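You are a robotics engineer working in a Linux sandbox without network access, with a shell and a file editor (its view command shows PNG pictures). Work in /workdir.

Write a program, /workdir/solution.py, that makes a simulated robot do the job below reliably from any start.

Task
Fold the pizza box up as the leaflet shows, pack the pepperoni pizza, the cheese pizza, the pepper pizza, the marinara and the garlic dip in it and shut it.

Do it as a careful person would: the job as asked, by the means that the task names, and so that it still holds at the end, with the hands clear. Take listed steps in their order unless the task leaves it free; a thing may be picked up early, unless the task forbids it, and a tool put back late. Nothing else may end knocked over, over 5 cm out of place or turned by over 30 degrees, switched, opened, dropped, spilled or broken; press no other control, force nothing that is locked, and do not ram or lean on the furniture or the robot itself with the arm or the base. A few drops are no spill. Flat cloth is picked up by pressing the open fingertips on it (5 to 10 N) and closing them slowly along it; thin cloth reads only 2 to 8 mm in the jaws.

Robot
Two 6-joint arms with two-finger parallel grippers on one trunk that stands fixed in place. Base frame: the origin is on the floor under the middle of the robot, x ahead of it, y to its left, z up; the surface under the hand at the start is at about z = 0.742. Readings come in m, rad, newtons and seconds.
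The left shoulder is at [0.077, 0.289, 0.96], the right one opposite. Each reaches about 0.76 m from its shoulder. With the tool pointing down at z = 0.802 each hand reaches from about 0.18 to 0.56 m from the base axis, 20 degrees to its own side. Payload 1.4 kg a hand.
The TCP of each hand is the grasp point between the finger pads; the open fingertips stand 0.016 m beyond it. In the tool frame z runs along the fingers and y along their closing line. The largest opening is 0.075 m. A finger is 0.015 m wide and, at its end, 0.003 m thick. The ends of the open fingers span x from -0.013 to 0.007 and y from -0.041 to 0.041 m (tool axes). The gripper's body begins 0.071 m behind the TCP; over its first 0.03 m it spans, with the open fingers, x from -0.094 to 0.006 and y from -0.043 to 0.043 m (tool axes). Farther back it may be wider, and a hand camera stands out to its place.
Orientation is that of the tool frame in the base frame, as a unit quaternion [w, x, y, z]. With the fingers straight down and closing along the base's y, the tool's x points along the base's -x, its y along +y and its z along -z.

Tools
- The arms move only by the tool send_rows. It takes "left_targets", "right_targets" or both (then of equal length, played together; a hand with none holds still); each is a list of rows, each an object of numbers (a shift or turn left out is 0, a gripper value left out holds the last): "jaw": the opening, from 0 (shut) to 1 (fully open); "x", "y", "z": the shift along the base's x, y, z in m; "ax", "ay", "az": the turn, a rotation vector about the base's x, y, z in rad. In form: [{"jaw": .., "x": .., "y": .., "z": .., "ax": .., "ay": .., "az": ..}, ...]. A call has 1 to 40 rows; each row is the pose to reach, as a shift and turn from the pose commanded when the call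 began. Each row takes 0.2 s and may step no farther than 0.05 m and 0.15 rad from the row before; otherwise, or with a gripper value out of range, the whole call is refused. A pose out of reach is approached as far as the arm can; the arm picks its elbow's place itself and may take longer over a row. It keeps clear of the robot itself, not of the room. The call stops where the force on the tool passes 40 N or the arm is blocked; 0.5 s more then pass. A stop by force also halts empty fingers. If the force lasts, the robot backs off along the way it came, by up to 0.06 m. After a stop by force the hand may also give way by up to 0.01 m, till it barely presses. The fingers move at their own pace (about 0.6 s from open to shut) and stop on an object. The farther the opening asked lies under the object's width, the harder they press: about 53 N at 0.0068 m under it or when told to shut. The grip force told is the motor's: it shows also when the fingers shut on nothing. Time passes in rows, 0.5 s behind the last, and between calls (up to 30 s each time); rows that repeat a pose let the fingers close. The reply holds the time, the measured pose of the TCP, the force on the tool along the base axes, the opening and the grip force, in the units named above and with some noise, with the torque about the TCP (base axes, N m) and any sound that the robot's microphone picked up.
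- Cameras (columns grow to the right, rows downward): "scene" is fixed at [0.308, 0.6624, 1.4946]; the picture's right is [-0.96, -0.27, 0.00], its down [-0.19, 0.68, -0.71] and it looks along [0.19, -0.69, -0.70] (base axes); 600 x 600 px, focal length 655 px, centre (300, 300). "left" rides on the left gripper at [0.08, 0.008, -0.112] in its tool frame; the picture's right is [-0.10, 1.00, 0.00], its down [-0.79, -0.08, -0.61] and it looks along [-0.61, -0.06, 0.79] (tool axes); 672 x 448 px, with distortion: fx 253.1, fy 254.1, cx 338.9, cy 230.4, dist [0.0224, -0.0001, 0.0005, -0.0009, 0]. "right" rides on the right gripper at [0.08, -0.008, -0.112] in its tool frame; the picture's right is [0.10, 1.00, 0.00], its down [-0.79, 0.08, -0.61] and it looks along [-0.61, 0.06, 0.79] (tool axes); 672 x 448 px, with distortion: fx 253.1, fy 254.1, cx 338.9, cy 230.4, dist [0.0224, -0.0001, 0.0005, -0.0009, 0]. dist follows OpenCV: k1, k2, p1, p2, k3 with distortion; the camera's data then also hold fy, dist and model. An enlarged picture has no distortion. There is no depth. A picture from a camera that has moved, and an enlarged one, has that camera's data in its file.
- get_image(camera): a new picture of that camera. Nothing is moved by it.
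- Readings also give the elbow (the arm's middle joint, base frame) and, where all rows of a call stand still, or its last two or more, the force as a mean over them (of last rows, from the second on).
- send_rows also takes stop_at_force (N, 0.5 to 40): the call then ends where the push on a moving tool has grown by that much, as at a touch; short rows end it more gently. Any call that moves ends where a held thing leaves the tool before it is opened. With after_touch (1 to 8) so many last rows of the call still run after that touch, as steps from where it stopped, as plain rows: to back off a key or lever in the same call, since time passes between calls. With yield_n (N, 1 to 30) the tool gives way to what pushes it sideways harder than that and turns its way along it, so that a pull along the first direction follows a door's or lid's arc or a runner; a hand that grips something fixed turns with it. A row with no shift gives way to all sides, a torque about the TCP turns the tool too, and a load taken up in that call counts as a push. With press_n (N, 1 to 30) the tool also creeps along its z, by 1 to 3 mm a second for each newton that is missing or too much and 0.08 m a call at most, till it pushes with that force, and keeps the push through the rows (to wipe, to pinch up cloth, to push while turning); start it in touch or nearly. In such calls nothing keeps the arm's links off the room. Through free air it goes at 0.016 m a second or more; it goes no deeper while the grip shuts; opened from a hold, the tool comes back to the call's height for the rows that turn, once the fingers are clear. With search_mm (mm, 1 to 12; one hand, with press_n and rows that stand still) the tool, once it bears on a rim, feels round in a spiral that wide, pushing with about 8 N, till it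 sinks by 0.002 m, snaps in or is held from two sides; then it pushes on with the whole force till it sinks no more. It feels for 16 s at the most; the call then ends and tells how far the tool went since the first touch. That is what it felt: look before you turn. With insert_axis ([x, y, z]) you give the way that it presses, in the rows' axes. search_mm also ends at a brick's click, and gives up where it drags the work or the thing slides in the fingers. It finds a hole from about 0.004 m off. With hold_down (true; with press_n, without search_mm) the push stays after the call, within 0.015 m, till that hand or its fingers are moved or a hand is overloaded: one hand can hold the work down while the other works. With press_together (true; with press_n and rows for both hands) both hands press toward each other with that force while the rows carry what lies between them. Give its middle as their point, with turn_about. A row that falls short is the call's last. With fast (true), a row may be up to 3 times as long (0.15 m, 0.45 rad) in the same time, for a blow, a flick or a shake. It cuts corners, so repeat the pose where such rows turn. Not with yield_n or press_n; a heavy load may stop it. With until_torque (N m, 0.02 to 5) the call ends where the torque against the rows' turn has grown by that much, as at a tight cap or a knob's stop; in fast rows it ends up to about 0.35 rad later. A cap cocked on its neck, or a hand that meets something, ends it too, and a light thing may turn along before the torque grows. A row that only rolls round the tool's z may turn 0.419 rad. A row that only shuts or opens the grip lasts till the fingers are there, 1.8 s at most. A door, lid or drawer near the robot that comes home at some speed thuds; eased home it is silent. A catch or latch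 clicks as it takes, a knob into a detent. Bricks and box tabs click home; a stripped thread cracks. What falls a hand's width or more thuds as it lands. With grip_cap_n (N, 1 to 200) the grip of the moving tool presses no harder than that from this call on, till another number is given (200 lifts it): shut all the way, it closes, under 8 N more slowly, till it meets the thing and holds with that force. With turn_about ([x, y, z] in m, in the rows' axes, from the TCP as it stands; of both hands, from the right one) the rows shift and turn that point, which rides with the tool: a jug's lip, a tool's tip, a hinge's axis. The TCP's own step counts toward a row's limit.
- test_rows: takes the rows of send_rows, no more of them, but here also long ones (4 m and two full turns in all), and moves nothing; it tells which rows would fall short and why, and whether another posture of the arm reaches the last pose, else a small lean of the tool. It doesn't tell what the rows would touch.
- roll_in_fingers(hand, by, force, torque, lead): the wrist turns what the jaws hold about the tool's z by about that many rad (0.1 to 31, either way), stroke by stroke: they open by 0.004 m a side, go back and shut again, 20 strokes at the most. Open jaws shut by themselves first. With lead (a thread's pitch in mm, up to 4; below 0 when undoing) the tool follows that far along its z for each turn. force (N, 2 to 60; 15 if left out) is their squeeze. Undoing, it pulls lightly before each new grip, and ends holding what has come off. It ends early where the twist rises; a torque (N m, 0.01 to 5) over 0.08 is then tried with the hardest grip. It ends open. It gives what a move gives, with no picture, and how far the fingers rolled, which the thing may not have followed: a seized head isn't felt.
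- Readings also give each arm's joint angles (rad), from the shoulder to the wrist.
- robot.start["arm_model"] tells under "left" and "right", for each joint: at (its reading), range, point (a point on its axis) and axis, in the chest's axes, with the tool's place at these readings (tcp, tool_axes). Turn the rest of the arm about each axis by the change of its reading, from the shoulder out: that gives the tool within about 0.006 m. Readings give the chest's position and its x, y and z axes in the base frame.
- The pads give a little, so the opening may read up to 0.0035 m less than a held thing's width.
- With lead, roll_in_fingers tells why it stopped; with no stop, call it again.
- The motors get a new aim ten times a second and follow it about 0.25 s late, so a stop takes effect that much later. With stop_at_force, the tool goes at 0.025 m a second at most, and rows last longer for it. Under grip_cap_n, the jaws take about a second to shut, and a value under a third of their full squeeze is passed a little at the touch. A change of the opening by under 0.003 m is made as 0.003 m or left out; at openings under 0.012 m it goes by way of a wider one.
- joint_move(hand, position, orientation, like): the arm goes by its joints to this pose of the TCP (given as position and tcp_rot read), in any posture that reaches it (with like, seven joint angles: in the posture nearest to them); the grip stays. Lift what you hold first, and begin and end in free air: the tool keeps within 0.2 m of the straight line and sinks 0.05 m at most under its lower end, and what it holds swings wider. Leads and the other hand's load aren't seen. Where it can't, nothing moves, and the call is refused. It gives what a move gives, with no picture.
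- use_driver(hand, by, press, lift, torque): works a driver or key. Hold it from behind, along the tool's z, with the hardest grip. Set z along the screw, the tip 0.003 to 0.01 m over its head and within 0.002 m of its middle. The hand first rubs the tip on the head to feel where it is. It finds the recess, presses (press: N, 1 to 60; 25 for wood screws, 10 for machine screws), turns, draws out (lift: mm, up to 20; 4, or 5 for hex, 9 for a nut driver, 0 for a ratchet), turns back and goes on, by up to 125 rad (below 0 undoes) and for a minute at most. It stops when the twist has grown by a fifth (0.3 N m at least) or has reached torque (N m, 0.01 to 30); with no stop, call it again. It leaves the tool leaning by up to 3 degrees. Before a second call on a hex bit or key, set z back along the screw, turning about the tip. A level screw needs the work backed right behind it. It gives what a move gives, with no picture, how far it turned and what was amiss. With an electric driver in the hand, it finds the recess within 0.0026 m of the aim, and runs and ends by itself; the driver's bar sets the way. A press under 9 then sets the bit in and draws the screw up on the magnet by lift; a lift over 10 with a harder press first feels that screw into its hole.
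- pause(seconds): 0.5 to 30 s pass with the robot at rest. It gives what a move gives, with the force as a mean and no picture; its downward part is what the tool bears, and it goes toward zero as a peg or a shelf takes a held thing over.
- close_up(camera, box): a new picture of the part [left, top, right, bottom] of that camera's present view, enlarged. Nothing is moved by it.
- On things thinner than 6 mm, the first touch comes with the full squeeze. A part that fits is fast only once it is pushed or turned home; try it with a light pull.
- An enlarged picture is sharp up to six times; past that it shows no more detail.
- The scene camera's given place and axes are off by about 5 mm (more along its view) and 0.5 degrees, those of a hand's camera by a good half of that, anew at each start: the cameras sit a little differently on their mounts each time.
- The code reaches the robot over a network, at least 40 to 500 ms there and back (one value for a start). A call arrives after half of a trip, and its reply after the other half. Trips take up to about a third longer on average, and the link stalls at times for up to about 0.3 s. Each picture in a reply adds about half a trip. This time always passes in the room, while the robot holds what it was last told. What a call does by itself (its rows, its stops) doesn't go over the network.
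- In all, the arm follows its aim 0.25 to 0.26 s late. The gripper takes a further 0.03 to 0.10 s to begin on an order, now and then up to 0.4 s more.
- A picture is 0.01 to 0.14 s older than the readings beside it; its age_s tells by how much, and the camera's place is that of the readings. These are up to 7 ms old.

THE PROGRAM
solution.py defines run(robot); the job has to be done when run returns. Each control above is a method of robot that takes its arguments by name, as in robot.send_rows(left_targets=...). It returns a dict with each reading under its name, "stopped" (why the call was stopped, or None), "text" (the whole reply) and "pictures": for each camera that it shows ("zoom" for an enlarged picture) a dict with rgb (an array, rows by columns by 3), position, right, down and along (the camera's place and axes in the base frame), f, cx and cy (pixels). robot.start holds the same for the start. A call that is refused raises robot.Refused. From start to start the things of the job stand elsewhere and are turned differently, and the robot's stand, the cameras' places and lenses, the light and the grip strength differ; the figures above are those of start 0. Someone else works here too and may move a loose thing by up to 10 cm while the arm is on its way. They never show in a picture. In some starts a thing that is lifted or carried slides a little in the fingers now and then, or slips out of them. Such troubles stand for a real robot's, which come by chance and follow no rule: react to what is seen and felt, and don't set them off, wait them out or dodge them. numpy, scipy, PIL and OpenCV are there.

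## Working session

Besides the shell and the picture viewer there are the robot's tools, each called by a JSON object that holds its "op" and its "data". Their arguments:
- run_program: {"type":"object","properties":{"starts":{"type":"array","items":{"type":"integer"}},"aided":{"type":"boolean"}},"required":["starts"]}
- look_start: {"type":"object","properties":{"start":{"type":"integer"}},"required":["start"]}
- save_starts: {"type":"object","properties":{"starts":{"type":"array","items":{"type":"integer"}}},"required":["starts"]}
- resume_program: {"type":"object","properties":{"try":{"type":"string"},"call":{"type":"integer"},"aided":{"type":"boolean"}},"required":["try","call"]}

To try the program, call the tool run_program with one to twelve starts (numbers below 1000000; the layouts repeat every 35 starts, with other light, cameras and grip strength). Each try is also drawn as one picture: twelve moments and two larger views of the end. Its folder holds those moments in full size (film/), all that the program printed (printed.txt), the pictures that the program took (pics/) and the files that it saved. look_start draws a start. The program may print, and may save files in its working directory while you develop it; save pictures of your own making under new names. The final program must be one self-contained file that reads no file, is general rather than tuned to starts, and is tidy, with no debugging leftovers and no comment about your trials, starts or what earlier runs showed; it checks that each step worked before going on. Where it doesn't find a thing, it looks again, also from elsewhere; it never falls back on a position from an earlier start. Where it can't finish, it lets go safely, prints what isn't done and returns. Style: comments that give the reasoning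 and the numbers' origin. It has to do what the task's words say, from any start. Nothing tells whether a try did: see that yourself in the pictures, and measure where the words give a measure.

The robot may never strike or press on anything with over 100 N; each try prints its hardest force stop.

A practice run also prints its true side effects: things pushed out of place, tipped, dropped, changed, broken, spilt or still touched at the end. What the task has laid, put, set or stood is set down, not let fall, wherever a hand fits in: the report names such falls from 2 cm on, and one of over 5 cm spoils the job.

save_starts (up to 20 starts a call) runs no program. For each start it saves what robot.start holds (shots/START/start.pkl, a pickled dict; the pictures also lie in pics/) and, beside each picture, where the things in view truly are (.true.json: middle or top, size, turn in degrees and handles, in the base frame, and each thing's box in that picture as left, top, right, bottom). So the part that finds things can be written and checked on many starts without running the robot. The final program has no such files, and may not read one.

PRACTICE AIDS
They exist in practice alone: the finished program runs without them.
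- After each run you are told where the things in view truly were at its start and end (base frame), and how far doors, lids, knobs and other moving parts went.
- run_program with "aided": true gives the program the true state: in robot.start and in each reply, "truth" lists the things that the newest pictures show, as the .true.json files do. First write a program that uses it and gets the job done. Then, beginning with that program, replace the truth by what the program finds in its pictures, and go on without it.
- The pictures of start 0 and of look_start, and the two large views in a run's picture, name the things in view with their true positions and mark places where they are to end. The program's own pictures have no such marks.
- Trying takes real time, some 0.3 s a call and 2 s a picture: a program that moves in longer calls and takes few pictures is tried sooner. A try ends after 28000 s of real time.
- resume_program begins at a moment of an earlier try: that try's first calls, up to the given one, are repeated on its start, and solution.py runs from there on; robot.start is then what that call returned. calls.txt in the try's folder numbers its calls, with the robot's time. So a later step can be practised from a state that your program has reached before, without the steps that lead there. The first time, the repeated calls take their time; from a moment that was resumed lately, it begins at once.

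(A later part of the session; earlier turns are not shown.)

```bash
cd /workdir && wc -l src/*.py && cat src/14_main.py && cat tools/off.py tools/all.py
```

```text
    94 src/01_geom.py
   131 src/02_box.py
    61 src/03_arm.py
    89 src/04_solids.py
    75 src/05_view.py
   342 src/06_belief.py
    56 src/07_find.py
   495 src/08_motion.py
   274 src/09_fold.py
   169 src/10_front.py
   266 src/11_lid.py
   169 src/12_food.py
   243 src/13_pack.py
    88 src/14_main.py
   106 src/dev.py
  2658 total
# ---------------------------------------------------------------------------------------------
# The job. Every step ends with a look at the box, and is repeated till that shows it done.
# ---------------------------------------------------------------------------------------------

def survey(cell):
    """Find the blank, and by it the errors of both arms and all cameras."""
    belief = cell.belief
    find_box(belief, cell.scene)
    for hand in HANDS:
        belief.see_fingertips(View(hand, cell.robot.start["pictures"][hand]))
    for hand, s in zip(HANDS, (1, -1)):
        cell.lane = belief.box
        cell.inspect(hand)
        for point, heading in (((-40, s * 80, 0), s * 30), ((90, s * 70, 0), -s * 30), ((60, -s * 70, 0), -s * 60)):
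            with contextlib.suppress(Trouble):    # the far side may be out of this hand's reach
                view = cell.view_of(hand, apply(belief.box, point), 200, heading)
                belief.see_fingertips(view)
                belief.see_box(view)
    cell.lane = belief.box
    for name in FOOD:
        if name not in cell.food:
            look_for(cell, name)


def lift_lid(cell, attempt):
    if cell.belief["back"] + cell.belief["lid"] < 19:
        tip_box(cell, "back", 60, 340, SETTING)
    raise_lid(cell)


# A step is done when its measure is good; after a second attempt, fair will do.
Job = namedtuple("Job", "text action measure good fair")


def jobs(cell):
    belief = cell.belief

    def angle(*names):
        return lambda: sum(belief[name] for name in names)

    # The ears must pass under the rolled front wall, and the lid's side flaps inside the walls.
    for side in HANDS:
        yield Job(f"fold the {side} side up", partial(fold_flap, cell, side, FARTHEST), angle(side), 82, 76)
    for ear in ("left front ear", "right front ear"):
        yield Job(f"fold the {ear} in", partial(fold_ear, cell, ear, 138), angle(ear), 70, 62)
    for ear in ("right back ear", "left back ear"):
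        yield Job(f"fold the {ear} in", partial(fold_ear, cell, ear, 152), angle(ear), 86, 84)
    yield Job("roll the front wall over and lock it", partial(fold_front, cell), lambda: bool(belief.locked), True, True)
    for side in HANDS:
        yield Job(f"fold the lid's {side} flap", partial(fold_flap, cell, side + " flap", FARTHEST), angle(side + " flap"), 86, 82)
    # The lip is left springy: its pressure on the inner wall is what keeps the lid shut.
    yield Job("fold the lid's front flap", partial(fold_flap, cell, "lip", 112), angle("lip"), 58, 50)
    yield Job("raise the back wall and the lid", partial(lift_lid, cell), angle("back", "lid"), 37, 33)
    for name in WAYS_IN:
        yield Job(f"pack the {name}", partial(pack, cell, name), partial(room_round, cell, name), -2, -10)
    yield Job("shut the lid", partial(shut_lid, cell), angle("back", "lid"), 176.5, 176)


def insist(cell, job):
    for attempt in range(5):
        try:
            job.action(attempt)
        except (Trouble, cell.robot.Refused) as trouble:
            print(f"Trouble when trying to {job.text}: {trouble}")
            note('TROUBLE',job.text,trouble)    # DEV
            cell.let_go()
            cell.belief.box_may_slide(12)
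            cell.inspect(cell.last_moved, 2)
        note(f'JOB {job.text} #{attempt} -> {job.measure():.0f}')    # DEV
        if job.measure() >= (job.fair if attempt else job.good):
            return
    raise Trouble("five attempts have failed")


def run(robot):
    cell = Cell(robot)
    left_to_do = list(jobs(cell))
    try:
        survey(cell)
        while left_to_do:
            insist(cell, left_to_do[0])
            del left_to_do[0]
    except (Trouble, robot.Refused) as trouble:
        print(f"Stopped: {trouble}. Not done: {'; '.join(job.text for job in left_to_do)}.")
        cell.let_go()
    for hand in HANDS:
        with contextlib.suppress(Trouble, robot.Refused):
            cell.park(hand)
exec(open('/workdir/tools/load.py').read())
import json,copy
def show(*a,**k): pass
_d=open('/workdir/src/dev.py').read();exec(_d[_d.index('def brief'):_d.index('def guarded')]);_sh=str
def snap(*a,**k): pass
class Fake:
    """Ideal kinematics, no physics."""
    class Refused(Exception): pass
    def __init__(s,n):
        s.start=pickle.load(open(f'/workdir/shots/{n}/start.pkl','rb'));s.r={k:v for k,v in s.start.items() if k!='pictures'};s.r['stopped']=None;s.r['text']='';s.t=0
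    def send_rows(s,**k):
        s.r=dict(s.r)
        for h in HANDS:
            rows=k.get(h+'_targets')
            if rows:
                s.t+=.2*len(rows)+.5
                P=read_pose(s.r,h);w=rows[-1]
                s.r[h+'_position']=list(P[:3,3]/1000+[w['x'],w['y'],w['z']])
                x,y,z,q=Rotation.from_matrix(turn([w['ax'],w['ay'],w['az']])@P[:3,:3]).as_quat();s.r[h+'_tcp_rot']=[q,x,y,z]
                s.r[h+'_finger_gap']=max(w['jaw']*.075,.0025 if k.get('grip_cap_n') else .008)
        return s.r
    def pause(s,seconds): s.t+=seconds;return s.r
def true_things(n):
    T={}
    for c in('scene','left','right'):
        for x in json.load(open(f'/workdir/shots/{n}/pics/000_{c}.true.json'))['things']: T[x['name']]=x
    return T
def fake(n,x=None,**angles):
    cell=Cell(Fake(n));b=cell.belief;t=true_things(n)['pizza box']
    b.state[b.part['box']]=[*np.array(t['centre'])*1000,0,0,t['yaw']+90]
    cell.lane=b.box
    if x is not None: b.state[b.part['box'][:3]]=apply(b.box,((x-b['box'][0])/b.box[0,0],0,0))
    for k,v in angles.items(): b.state[b.part[k.replace('_',' ')]]=v
    cell.look=lambda *a:1.0
    return cell
from scipy.spatial import HalfspaceIntersection
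from scipy.optimize import linprog
_V={}
def verts(pl):
    k=pl.tobytes()
    if k not in _V:
        r=linprog([0,0,0,-1],A_ub=np.c_[pl[:,:3],np.ones(len(pl))],b_ub=-pl[:,3],bounds=[(None,None)]*4)
        _V[k]=HalfspaceIntersection(pl,r.x[:3]).intersections
    return _V[k]
def draw(cell,steps={},folds={},zoom=0.55,centre=(380,-50,850),views=('top','side'),size=400):
    """steps: hand -> Step"""
    b=cell.belief;S=[]
    for h,col in(('left',(60,160,60)),('right',(200,90,60))):
        st=steps.get(h) or cell.arms[h].aimed();folds={**folds,**st.folds}
        S+=[(f,p,col) for f,p in hand_solids(st.tool,st.gap)+link_solids(*b.chains[h].forward(b.joints_for(h,st.tool))[1:])]
    S+=[(b.box@f,p,(200,200,200)) for f,p in zip(panel_poses({**b.angles,**folds}).values(),PANEL_SOLIDS)]
    S+=[(np.eye(4),block((0,-400,745),(145,400,865)),(90,90,90))]
    out=[]
    for v in views:
        R={'top':np.array([[1,0,0],[0,-1,0],[0,0,1.]]),'side':np.array([[1,0,0],[0,0,-1],[0,-1,0.]])@b.box[:3,:3].T,'front':np.array([[0,-1,0],[0,0,-1],[-1,0,0.]])@b.box[:3,:3].T}[v]
        im=np.full((size,size,3),255,np.uint8)
        P=[((apply(f,verts(p))-centre)@R.T*zoom+size/2,c) for f,p,c in S]
        for q,c in sorted(P,key=lambda e:e[0][:,2].mean()):
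            h=cv2.convexHull(np.int32(q[:,:2]*4));o=im.copy();cv2.fillConvexPoly(o,h,c,cv2.LINE_AA,2);im=cv2.addWeighted(o,.5,im,.5,0);cv2.polylines(im,[h],True,(0,0,0),1,cv2.LINE_AA,2)
        out.append(im)
    return np.vstack(out)
def mark(*a): pass
def resumed(f='/workdir/m.pkl'):
    start,x,P,arms,d,_=pickle.load(open(f,'rb'))
    r=Fake(0);r.start=start;r.r={k:v for k,v in start.items() if k!='pictures'};r.r['stopped']=None
    cell=Cell(r);cell.__dict__.update(d);b=cell.belief;b.state,b.covariance=x,P;b.locked=d.get('_locked',set())
    for h,a in cell.arms.items():
        a.command,a.joints,a.heading,s=arms[h];a.step=Step(*s);a.step=a.step._replace(push=np.r_[a.step.push,0,0,0][:6])
        r.r[h+'_position']=list(a.command[:3,3]/1000);x_,y,z,q=Rotation.from_matrix(a.command[:3,:3]).as_quat();r.r[h+'_tcp_rot']=[q,x_,y,z]
    b.reading=r.r;cell.look=lambda *a:1.0
    return cell
def why(P,steps):
    out=[]
    for s in steps:
        j=P.belief.joints_for(P.hand,s.tool);pts=apply(s.tool,hand_points(s.gap));_,_,e,w,m,_=P.chain.forward(j)[1];L=np.r_[np.linspace(e,w,6),[m]]
        tp,ed=P.card(s.folds);lim=np.degrees(np.minimum(j-P.chain.limits[:,0],P.chain.limits[:,1]-j));lim[2]=(np.degrees(j[2])-14)/3
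        out.append((lim.min(),lim.argmin()+1,min(P.TRUNK(pts),P.TRUNK(L)-45),min(P.other(pts)-15,P.other(L)-60),min(tp(pts),distance_to(hand_solids(s.tool,s.gap))(ed)),P.clutter(pts)))
    o=np.array(out);k=o.argmin(0)
    return f'room {o[k[0],0]:.0f}(J{o[k[0],1]:.0f}@{k[0]}) '+' '.join(f'{n} {o[k[i],i]:.0f}@{k[i]}' for i,n in((2,'trunk'),(3,'other'),(4,'card'),(5,'clutter')))+f' /{len(steps)}'
_choose=Cell.choose
def _choose2(self,options,touching=(),hands=HANDS,held=False,limit=100):
    r=c,h,m,hold=_choose(self,options,touching,hands,held,limit)
    if m:
        if VERB: print('  >',why(Planner(self,h,touching,[self.belief.joints_for(OTHER[h],self.parking(OTHER[h]).tool)]),[s for p in m() for s in p]),f'cost {c:.0f}')
        self.chosen=h,m
        if VERB and hold:
            w=hold.args[-1];self.hold=hold()[1][1]
            print('  hold',brief(hold.args[:4]),why(Planner(self,OTHER[h],[n for n in PANELS if n=='base' or abs(self.belief[n])<7],[self.belief.joints_for(h,s.tool) for s in w]),sum(hold(),[])))
    elif VERB:
        for h in hands:
            P=Planner(self,h,touching,[self.belief.joints_for(OTHER[h],self.parking(OTHER[h]).tool)])
            O=options[h] if h in options else options
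            R=sorted(((-min(P.chain.room(self.belief.joints_for(h,s.tool)) for p in m() for s in p),i) for i,(d,m) in enumerate(O)))
            for _,i in R[:3]: m=O[i][1];print('  no:',h,brief(m.args[1:]),why(P,[s for p in m() for s in p]))
    return r
Cell.choose=_choose2;VERB=True
def film(cell,hand,steps,k=5,**kw):
    cv2.imwrite('/workdir/v/m.png',np.hstack([draw(cell,{hand:steps[i]},**kw) for i in np.linspace(0,len(steps)-1,k).round().astype(int)]))
Arm.lag=lambda s:np.zeros(3)

Belief.see_box=lambda s,v,*a:(s.covariance.__imul__(0.01),True)[1]
Belief.see_fingertips=lambda s,v:True
Cell.picture=lambda s,c:None
Cell.check_pinch=lambda s,h:None
Cell.settle=lambda s,h,steps,speed=60:s.move(h,steps,speed)
Arm.amend=lambda s,k:None

def with_food(c,n):
    for k,t in true_things(n).items():
        if k in FOOD: c.put_food(k,pose(np.array(t['centre'])*1000-(0,0,t['size'][2]*500),rz(t['yaw'])))

def note_food(*a): return set(FOOD)
def fit_food(b,v,n,g): return 0,g
def check_held(*a): pass
def holds(*a): return True
Cell.close_up=lambda *a:None
def keep(*a): pass
def find_food(*a): return {}
import os;os.environ['OPENBLAS_NUM_THREADS']='1'
# all.py first last layouts... : the jobs offline, with ideal results
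import sys,time
exec(open('/workdir/tools/off.py').read());VERB=False
_mv=Cell.move
def _move(s,h,steps,*a,**k):
    _mv(s,h,steps,*a,**k)
    if steps[-1].push[2]<-22 and steps[-1].gap==0: s.clicks+=2
    if steps[-1].squeeze and 'inner' in steps[-1].folds: s.belief.reading[h+'_finger_gap']=.009
Cell.move=_move
_rf=Cell.reach_for
def _rf2(s,*a,**k):
    global VERB
    c,h,m,hold=s.choose(*a,**k)
    if c>float(os.environ.get('C',999)): print('  ',h,m and brief(m.args[1:4]),s.belief['box'][[0,1,5]].round(),end='');VERB=True;s.choose(*a,**k);VERB=False
    return _rf(s,*a,**k)
if 'C' in os.environ: Cell.reach_for=_rf2
for n in map(int,sys.argv[1:]):
    out=[];t=time.time()
    def note(*a):
        if a[0]=='chose': out.append(f"{a[3].split('_')[0]}:{a[1][0]}{float(a[2]):.0f}"+(a[4][a[4].rindex('('):].split()[0]+')' if 'slide' in a[3] else '>'+a[4].split(')')[1].split()[0] if 'flap' in a[4] and 'fold' in a[3] else ''))
        elif a[0][:3]=='JOB': out.append('='+a[0].split()[-1]+' |')
        else: out.append(' '.join(brief(x) for x in a))
    c=fake(n);c.belief.covariance*=.01;p=c.belief['box'][[0,1,5]].round()
    try:
        with_food(c,n)
        for j in jobs(c):
            insist(c,j)
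    except Trouble as e: out.append(f'FAIL {e}')
    'C' in os.environ or print(n,p,' '.join(out),f'{time.time()-t:.0f}s',flush=True)
```

```bash
cd /workdir && cat src/09_fold.py
```

```text
# ---------------------------------------------------------------------------------------------
# Moving the box about by a side wall. The wrists bend little, so each part of the job needs the
# box at its own distance.
# ---------------------------------------------------------------------------------------------

Grip = namedtuple("Grip", "along radius slant flip depth skew")


def pinch_step(belief, name, grip, folds, skew=0.0, spare=0.0):
    """The hand on a panel, with the creases at these angles.

    The fingers cross the panel's edge at (along, radius) of its crease's frame and reach that
    depth over it, slanted in its plane from square to the crease. With a skew the panel stands
    across the jaws: its edge on the outer pad, and the inner fingertip on its face.
    """
    frame = (belief.panel(name, folds) @ crease_frame(name, grip.along)
             @ pose((0, grip.radius, -CARD / 2), rx(skew - 90) @ ry(grip.slant)))
    gap = grip.depth * cos(grip.slant) * np.tan(np.radians(skew)) + CARD / cos(skew)
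    return fingers_at(frame, (0, -gap / 2, -grip.depth), rz(grip.flip), min(gap + spare, OPEN),
                      squeeze=not spare, folds=folds)


def spaced(first, last, spacing=15):
    return np.linspace(first, last, 2 + int(abs(last - first) / spacing))


def carry_path(belief, wall, grip, stages):
    """Hold the box by a wall and take it through these poses and crease angles."""
    around = pinch_step(belief, wall, grip, {}, spare=20)
    held = [pinch_step(belief, wall, grip, stage) for stage in [{}, *stages]]
    free = pinch_step(belief, wall, grip, stages[-1], spare=20)
    return [drawn_back(around, grip.depth + 20), around], held, [free, drawn_back(free, grip.depth + 20)]


def take_wall(cell, options):
    """Pinch a side wall. Gives the hand and the rest of the best of these carrying paths."""
    hand, make = cell.reach_for(options, touching=HANDS)
    near, held, leave = make()
    cell.move(hand, near, speed=60)
    cell.move(hand, held[:1], rest=4, grip_cap_n=50)
    cell.check_pinch(hand)
    return hand, held[1:], leave


def slide_path(belief, wall, grip, goal):
    return carry_path(belief, wall, grip, [{"box": between(belief.box, goal, share)} for share in (0.5, 1)])


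def slide_options(belief, goal):
    """The hand grips toward the back, where the middle of the box's weight lies."""
    return [(abs(along - 40) / 30 + abs(slant) / 15, partial(slide_path, belief, wall, Grip(s * along, WALL, slant, flip, 23, 0), goal))
            for (wall, s), along, slant, flip in itertools.product(zip(HANDS, (1, -1)), (0, -35, 35), (0, -15, 15, -30, 30), (0, 180))
            if belief[wall] > 60]


def slide_box(cell, goal):
    hand, held, leave = take_wall(cell, slide_options(cell.belief, goal))
    cell.move(hand, held, speed=25 if cell.packed else 80)    # jerks shift the food
    cell.work(hand, held[-1:], most=4)
    cell.move(hand, leave, speed=80)
    cell.belief.put_box(goal)
    cell.belief.box_may_slide(6)
    cell.inspect(hand)


def in_lane(cell, x, yaw=None, left=0):
    """A pose of the box on its first line or to the left of it, with its middle this far ahead of the robot."""
    place = cell.lane @ pose(((x - cell.lane[0, 3]) / cell.lane[0, 0], left, 0))
    return pose((*place[:2, 3], cell.belief["box"][2]), place[:3, :3] if yaw is None else rz(yaw))


def make_room(cell, places, rate, leeway=40):
    """Slide the box to the place that a task rates best. The first is preferred, and so is staying within its leeway."""
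    belief, here = cell.belief, cell.belief.box
    least, best = np.inf, here
    for place in [here, *places]:
        cost = 10 * np.linalg.norm(place[:2, 3] - places[0][:2, 3]) / leeway + 10 * (place is not here)
        if cost < least:
            belief.put_box(place)
            cost += rate(limit=min(least - cost, cell.TOO_TIGHT))[0]
            belief.put_box(here)
        if cost < least and place is not here:
            cost += cell.choose(slide_options(belief, place), HANDS)[0]
        if cost < least:
            least, best = cost, place
    if best is not here:
        slide_box(cell, best)


def approach(cell, distance, leeway, *task, **more):
    """Bring the box to about this distance, or to wherever a task has room, and reach for it."""
    places = [in_lane(cell, distance + share * leeway) for share in (0, -0.5, 0.5, -1, 1, 1.5)]
    make_room(cell, places, partial(cell.choose, *task, **more), leeway)
    return cell.reach_for(*task, **more)


# ---------------------------------------------------------------------------------------------
# Folding. A crease takes about 0.15 N m. Pushed with a fingertip, that bends the soft arm by
# centimetres; turned in a pinch, by a degree. So flaps are pinched wherever the wrist allows.
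# ---------------------------------------------------------------------------------------------

KEPT = 0.6       # the share of a bend that a crease keeps ...
SETTING = 30     # ... when it has been held for so many seconds
FARTHEST = 155   # a crease bends no farther
ENOUGH_TO_PINCH = 25    # a flatter flap gives the jaws too little lever to stand it up


def prise_path(belief, name, tilt, along, lean, flip, dip, effort):
    """One fingertip pins the blank, the other pad catches a flap's edge, and the hand tips over.

    The outer tip first dips to the table, which is a card's thickness or 2.3 degrees lower. Card slips at
    0.4 of its load, so the arm pushes inward to share the squeeze between the pinning tip and the table.
    """
    frame, width = belief.box @ crease_frame(name, along), width_of(name)
    gap, spare, force = OPEN - 1, 5, 28
    pin = np.array([0, spare + width - gap, CARD / 2 + 5.5 * sin(abs(lean))])

    def step(angle, span, down=0, inward=0):
        step = fingers_at(frame, pin + rx(angle) @ (0, span / 2, 0), rx(angle) @ ry(lean) @ rz(flip), span)
        return bearing_on(step, apply(frame, pin + (0, 12 * (angle < 0), 0)), effort * frame[:3, :3] @ (0, -inward, -down))

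    def gripping(angle, inward):
        span = -pin[1] * cos(angle) + np.sqrt(width ** 2 - (pin[1] * sin(angle)) ** 2)
        return step(angle, span, force, inward)._replace(gap=span - 18)

    over, free = step(-dip, gap), step(tilt, gap)
    lift = [gripping(share * tilt, 6.5 - 2 * share) for share in (0, 0.5, 1)]
    return ([raised(over, 25), raised(over, 8)], [over, step(-dip, gap, force)], [gripping(-dip, 8.5)], lift,
            [step(tilt, gap, force), free, raised(free, 25)])


def prise(cell, name, places, distance, dip, attempt):
    """Bend a flap that lies too flat to be pinched. It gains about 18 degrees each time."""
    # The joints' friction shows in the force and can take it over the robot's limit, so every other attempt is gentler.
    belief, effort = cell.belief, 0.86 if attempt % 2 else 1
    options = [(abs(along) / 30 + abs(lean), partial(prise_path, belief, name, 27, along, lean, flip, dip, effort))
               for along, lean, flip in itertools.product(places, (0, -12, 12), (0, 180))]
    hand, make = approach(cell, *distance, options, touching=(name, PANELS[name][0]))
    near, down, catch, lift, leave = make()
    cell.settle(hand, near[1:])
    cell.move(hand, down, speed=50)
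    cell.move(hand, catch, rest=2, grip_cap_n=19 * effort)
    cell.move(hand, lift, speed=70)
    cell.wait(SETTING)
    show(cell,hand,'lifted')    # DEV
    cell.move(hand, leave[:1], speed=20, rest=2)
    cell.move(hand, leave[1:], speed=80, rest=1)
    belief.box_may_slide(5)
    belief.assume(name, belief[name] + 18, 10)
    # This view is along the crease. From over the box's middle, two angles can look alike.
    belief.see_box(cell.picture(hand))
    belief.box_may_slide(3)
    cell.inspect(hand)


def fold_path(belief, name, grip, farthest, others, weight_at=None, pressed=0):
    """Turn a panel in a pinch while other creases go to their angles, and keep a point of the box pressed down.

    Where the hand can't lie flat enough, the jaws ease and the upper fingertip presses the panel down for the last degrees.
    """
    first, final = belief[name], KEPT * farthest

    def step(angle, share, skew=0.0):
        folds = {other: belief[other] + share * (goal - belief[other]) for other, goal in others.items()}
        step = pinch_step(belief, name, grip, {**folds, name: angle}, skew)
        return step if weight_at is None or skew else bearing_on(step, apply(belief.box, weight_at), (0, 0, -4))

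    around = pinch_step(belief, name, grip, {}, grip.skew, 18 + 10 * sin(grip.slant) ** 2)
    shut = pinch_step(belief, name, grip, {}, grip.skew)
    upright = [step(first + grip.skew - skew, 0, skew) for skew in spaced(grip.skew, 0)[1:]]
    angles = spaced(first + grip.skew, farthest - pressed)[1:]
    over = [step(angle, number / len(angles)) for number, angle in enumerate(angles, 1)]
    last = max(final, first + grip.skew)
    back = [step(angle, 1) for angle in spaced(farthest - pressed, last)[1:]]
    if pressed:    # half way between straight down and square to the panel, neither the fingertip nor the box slides
        force = 15 * unit(belief.panel(name, {name: farthest})[:3, 2] - (0, 0, 1))
        loaded = bearing_on(over[-1], apply(over[-1].tool, TIP), force)
        eased = raised(loaded, -7)._replace(gap=CARD + 3 + grip.depth * sin(pressed), push=loaded.push, squeeze=False)
        over, back = over + [loaded, eased], [loaded, over[-1]] + back
    free = pinch_step(belief, name, grip, {**others, name: final}, last - final, 30)
    return ([drawn_back(around, grip.depth + 20), around], [shut] + upright, over,
            back + [raised(back[-1], 0), free, drawn_back(free, grip.depth + 20)])


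def fold(cell, name, hand, make, grip_force):
    """Pinch a flap, bend it beyond its place and hold it while the crease sets."""
    belief = cell.belief
    near, upright, over, leave = make()
    cell.settle(hand, near)
    cell.move(hand, upright[:1], rest=2, grip_cap_n=25)
    cell.move(hand, upright[1:], speed=50, rest=2)
    belief.loosen(name, 15)    # it is sought anew if the pinch has missed
    cell.check_pinch(hand)
    cell.move(hand, over, speed=90, grip_cap_n=grip_force)
    show(cell,hand,'over')    # DEV
    cell.wait(SETTING)
    show(cell,hand,'set')    # DEV
    cell.move(hand, leave, speed=90)
    belief.box_may_slide(6)
    for crease, angle in leave[-1].folds.items():
        belief.assume(crease, angle, 10 if carries(name, crease) or crease in belief.row_of(name) else 3)
    cell.inspect(hand)


def fold_flap(cell, name, farthest, attempt):
    """Fold a side wall or one of the lid's flaps, which has to lie well within reach for that."""
    belief, width = cell.belief, width_of(name)
    ends = far_edge(name)[:, 0]
    places = np.unique(np.clip((0, -25, 25, -50, 50), ends.min() + 6, ends.max() - 6))
    distance = (400, 80) if name in HANDS else (252, 20)
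    for error in np.roll((0, -0.9, 0.9), -attempt):    # the wrist's true tilt is uncertain by a degree
        if belief[name] < ENOUGH_TO_PINCH:
            prise(cell, name, places, distance, (3.3 if name == "lip" else 4.1) + error, attempt)
    if belief[name] < ENOUGH_TO_PINCH:
        return
    ears = {ear: -22 for ear in CREASES if PANELS[ear][0] == name}    # they meet the blank and bend back
    options = []
    # The side flaps have half a millimetre to spare inside the walls, so they need all the bend there is.
    endings = [(0, 10), (0, 14)] if "flap" in name else [(0, 0), (3, 0), (6, 0)]
    for along, slant, flip, lean, less, (short, pressed) in itertools.product(
            places, (0, -12, 12, -20, 20, -28, 28), (0, 180), (0, 8, -8, 16), (0, 3, 6), endings):
        depth = max(min(width * sin(belief[name]) - 2, 20) - less, 10)
        grip = Grip(along, width, slant, flip, depth, max(0, 90 - lean - belief[name]))
        if grip.skew <= 90 - ENOUGH_TO_PINCH:
            options.append((abs(along) / 30 + abs(slant) / 8 + abs(lean) / 8 + less + 2 * short + pressed / 2,
                            partial(fold_path, belief, name, grip, farthest - short, ears, None, pressed)))
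    fold(cell, name, *approach(cell, *distance, options, [name]), 40)


def fold_ear(cell, name, farthest, attempt):
    """Turn an ear in by its upper edge; where the wrist can't turn that far, a part of the way."""
    belief, wall = cell.belief, PANELS[name][0]
    up = np.sign(crease_frame(name)[1, 0] * crease_frame(name)[1, 3])    # the way along the crease to the top edge
    options = [(abs(slant) / 8 + less / 3 + (radius - 40) / 4 + skew / 3,
                partial(fold_path, belief, name, Grip(up * 22, radius, up * 90 + slant, flip, depth, skew),
                        min(farthest + 3 * attempt, FARTHEST + 3) - less, {wall: 88}, crease_frame(wall)[:3, 3]))
               for (radius, depth), slant, flip, skew, less
               in itertools.product(((40, 23), (49, 21)), (0, -15, 15), (0, 180), (0, 12, 22), (0, 8, 25, 45, 60, 75, 88))
               if KEPT * (farthest - less) > belief[name] + 12 or less == 0]
    fold(cell, name, *approach(cell, 400, 60, options, [name], held=ANYWHERE), 45)


def tipped(box, crease, angle):
    """The box's pose when it is tipped over one of the base's creases."""
    frame = crease_frame(crease)
    return box @ about(frame[:3, 3], -np.radians(angle) * frame[:3, 0])


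def tip_path(belief, wall, grip, crease, farthest):
    first, final = belief[crease], 0.5 * farthest
    stages = [{"box": tipped(belief.box, crease, angle), crease: max(angle, first)} for angle in spaced(0, farthest)[1:]]
    stages += [{"box": tipped(belief.box, crease, angle), crease: max(angle, final)} for angle in spaced(farthest, 0)[1:]]
    return carry_path(belief, wall, grip, stages)


def tip_box(cell, crease, farthest, distance, hold):
    """Tip the box by a side wall, so that the table bends the panels beyond a crease."""
    belief = cell.belief
    options = [(abs(along) / 30 + abs(slant) / 15 + less,
                partial(tip_path, belief, wall, Grip(along, WALL, slant, flip, 28, 0), crease, farthest - less))
               for wall, along, slant, flip, less in itertools.product(HANDS, (0, -35, 35), (0, -15, 15, -30, 30, -48, 48), (0, 180), (0, 10, 20))]
    make_room(cell, [in_lane(cell, distance + more) for more in (0, -30, 30)], partial(cell.choose, options, HANDS))
    hand, held, leave = take_wall(cell, options)
    cell.move(hand, held[:len(held) // 2], speed=80)
    show(cell,hand,'tipped');snap(cell,r=250)    # DEV
    cell.wait(hold)
    cell.move(hand, held[len(held) // 2:] + leave, speed=80)
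    belief.box_may_slide(8)
    for name in belief.row_of(crease):
        belief.loosen(name, 3)
    belief.assume(crease, leave[-1].folds[crease], 10)
    cell.inspect(hand, 2)
```

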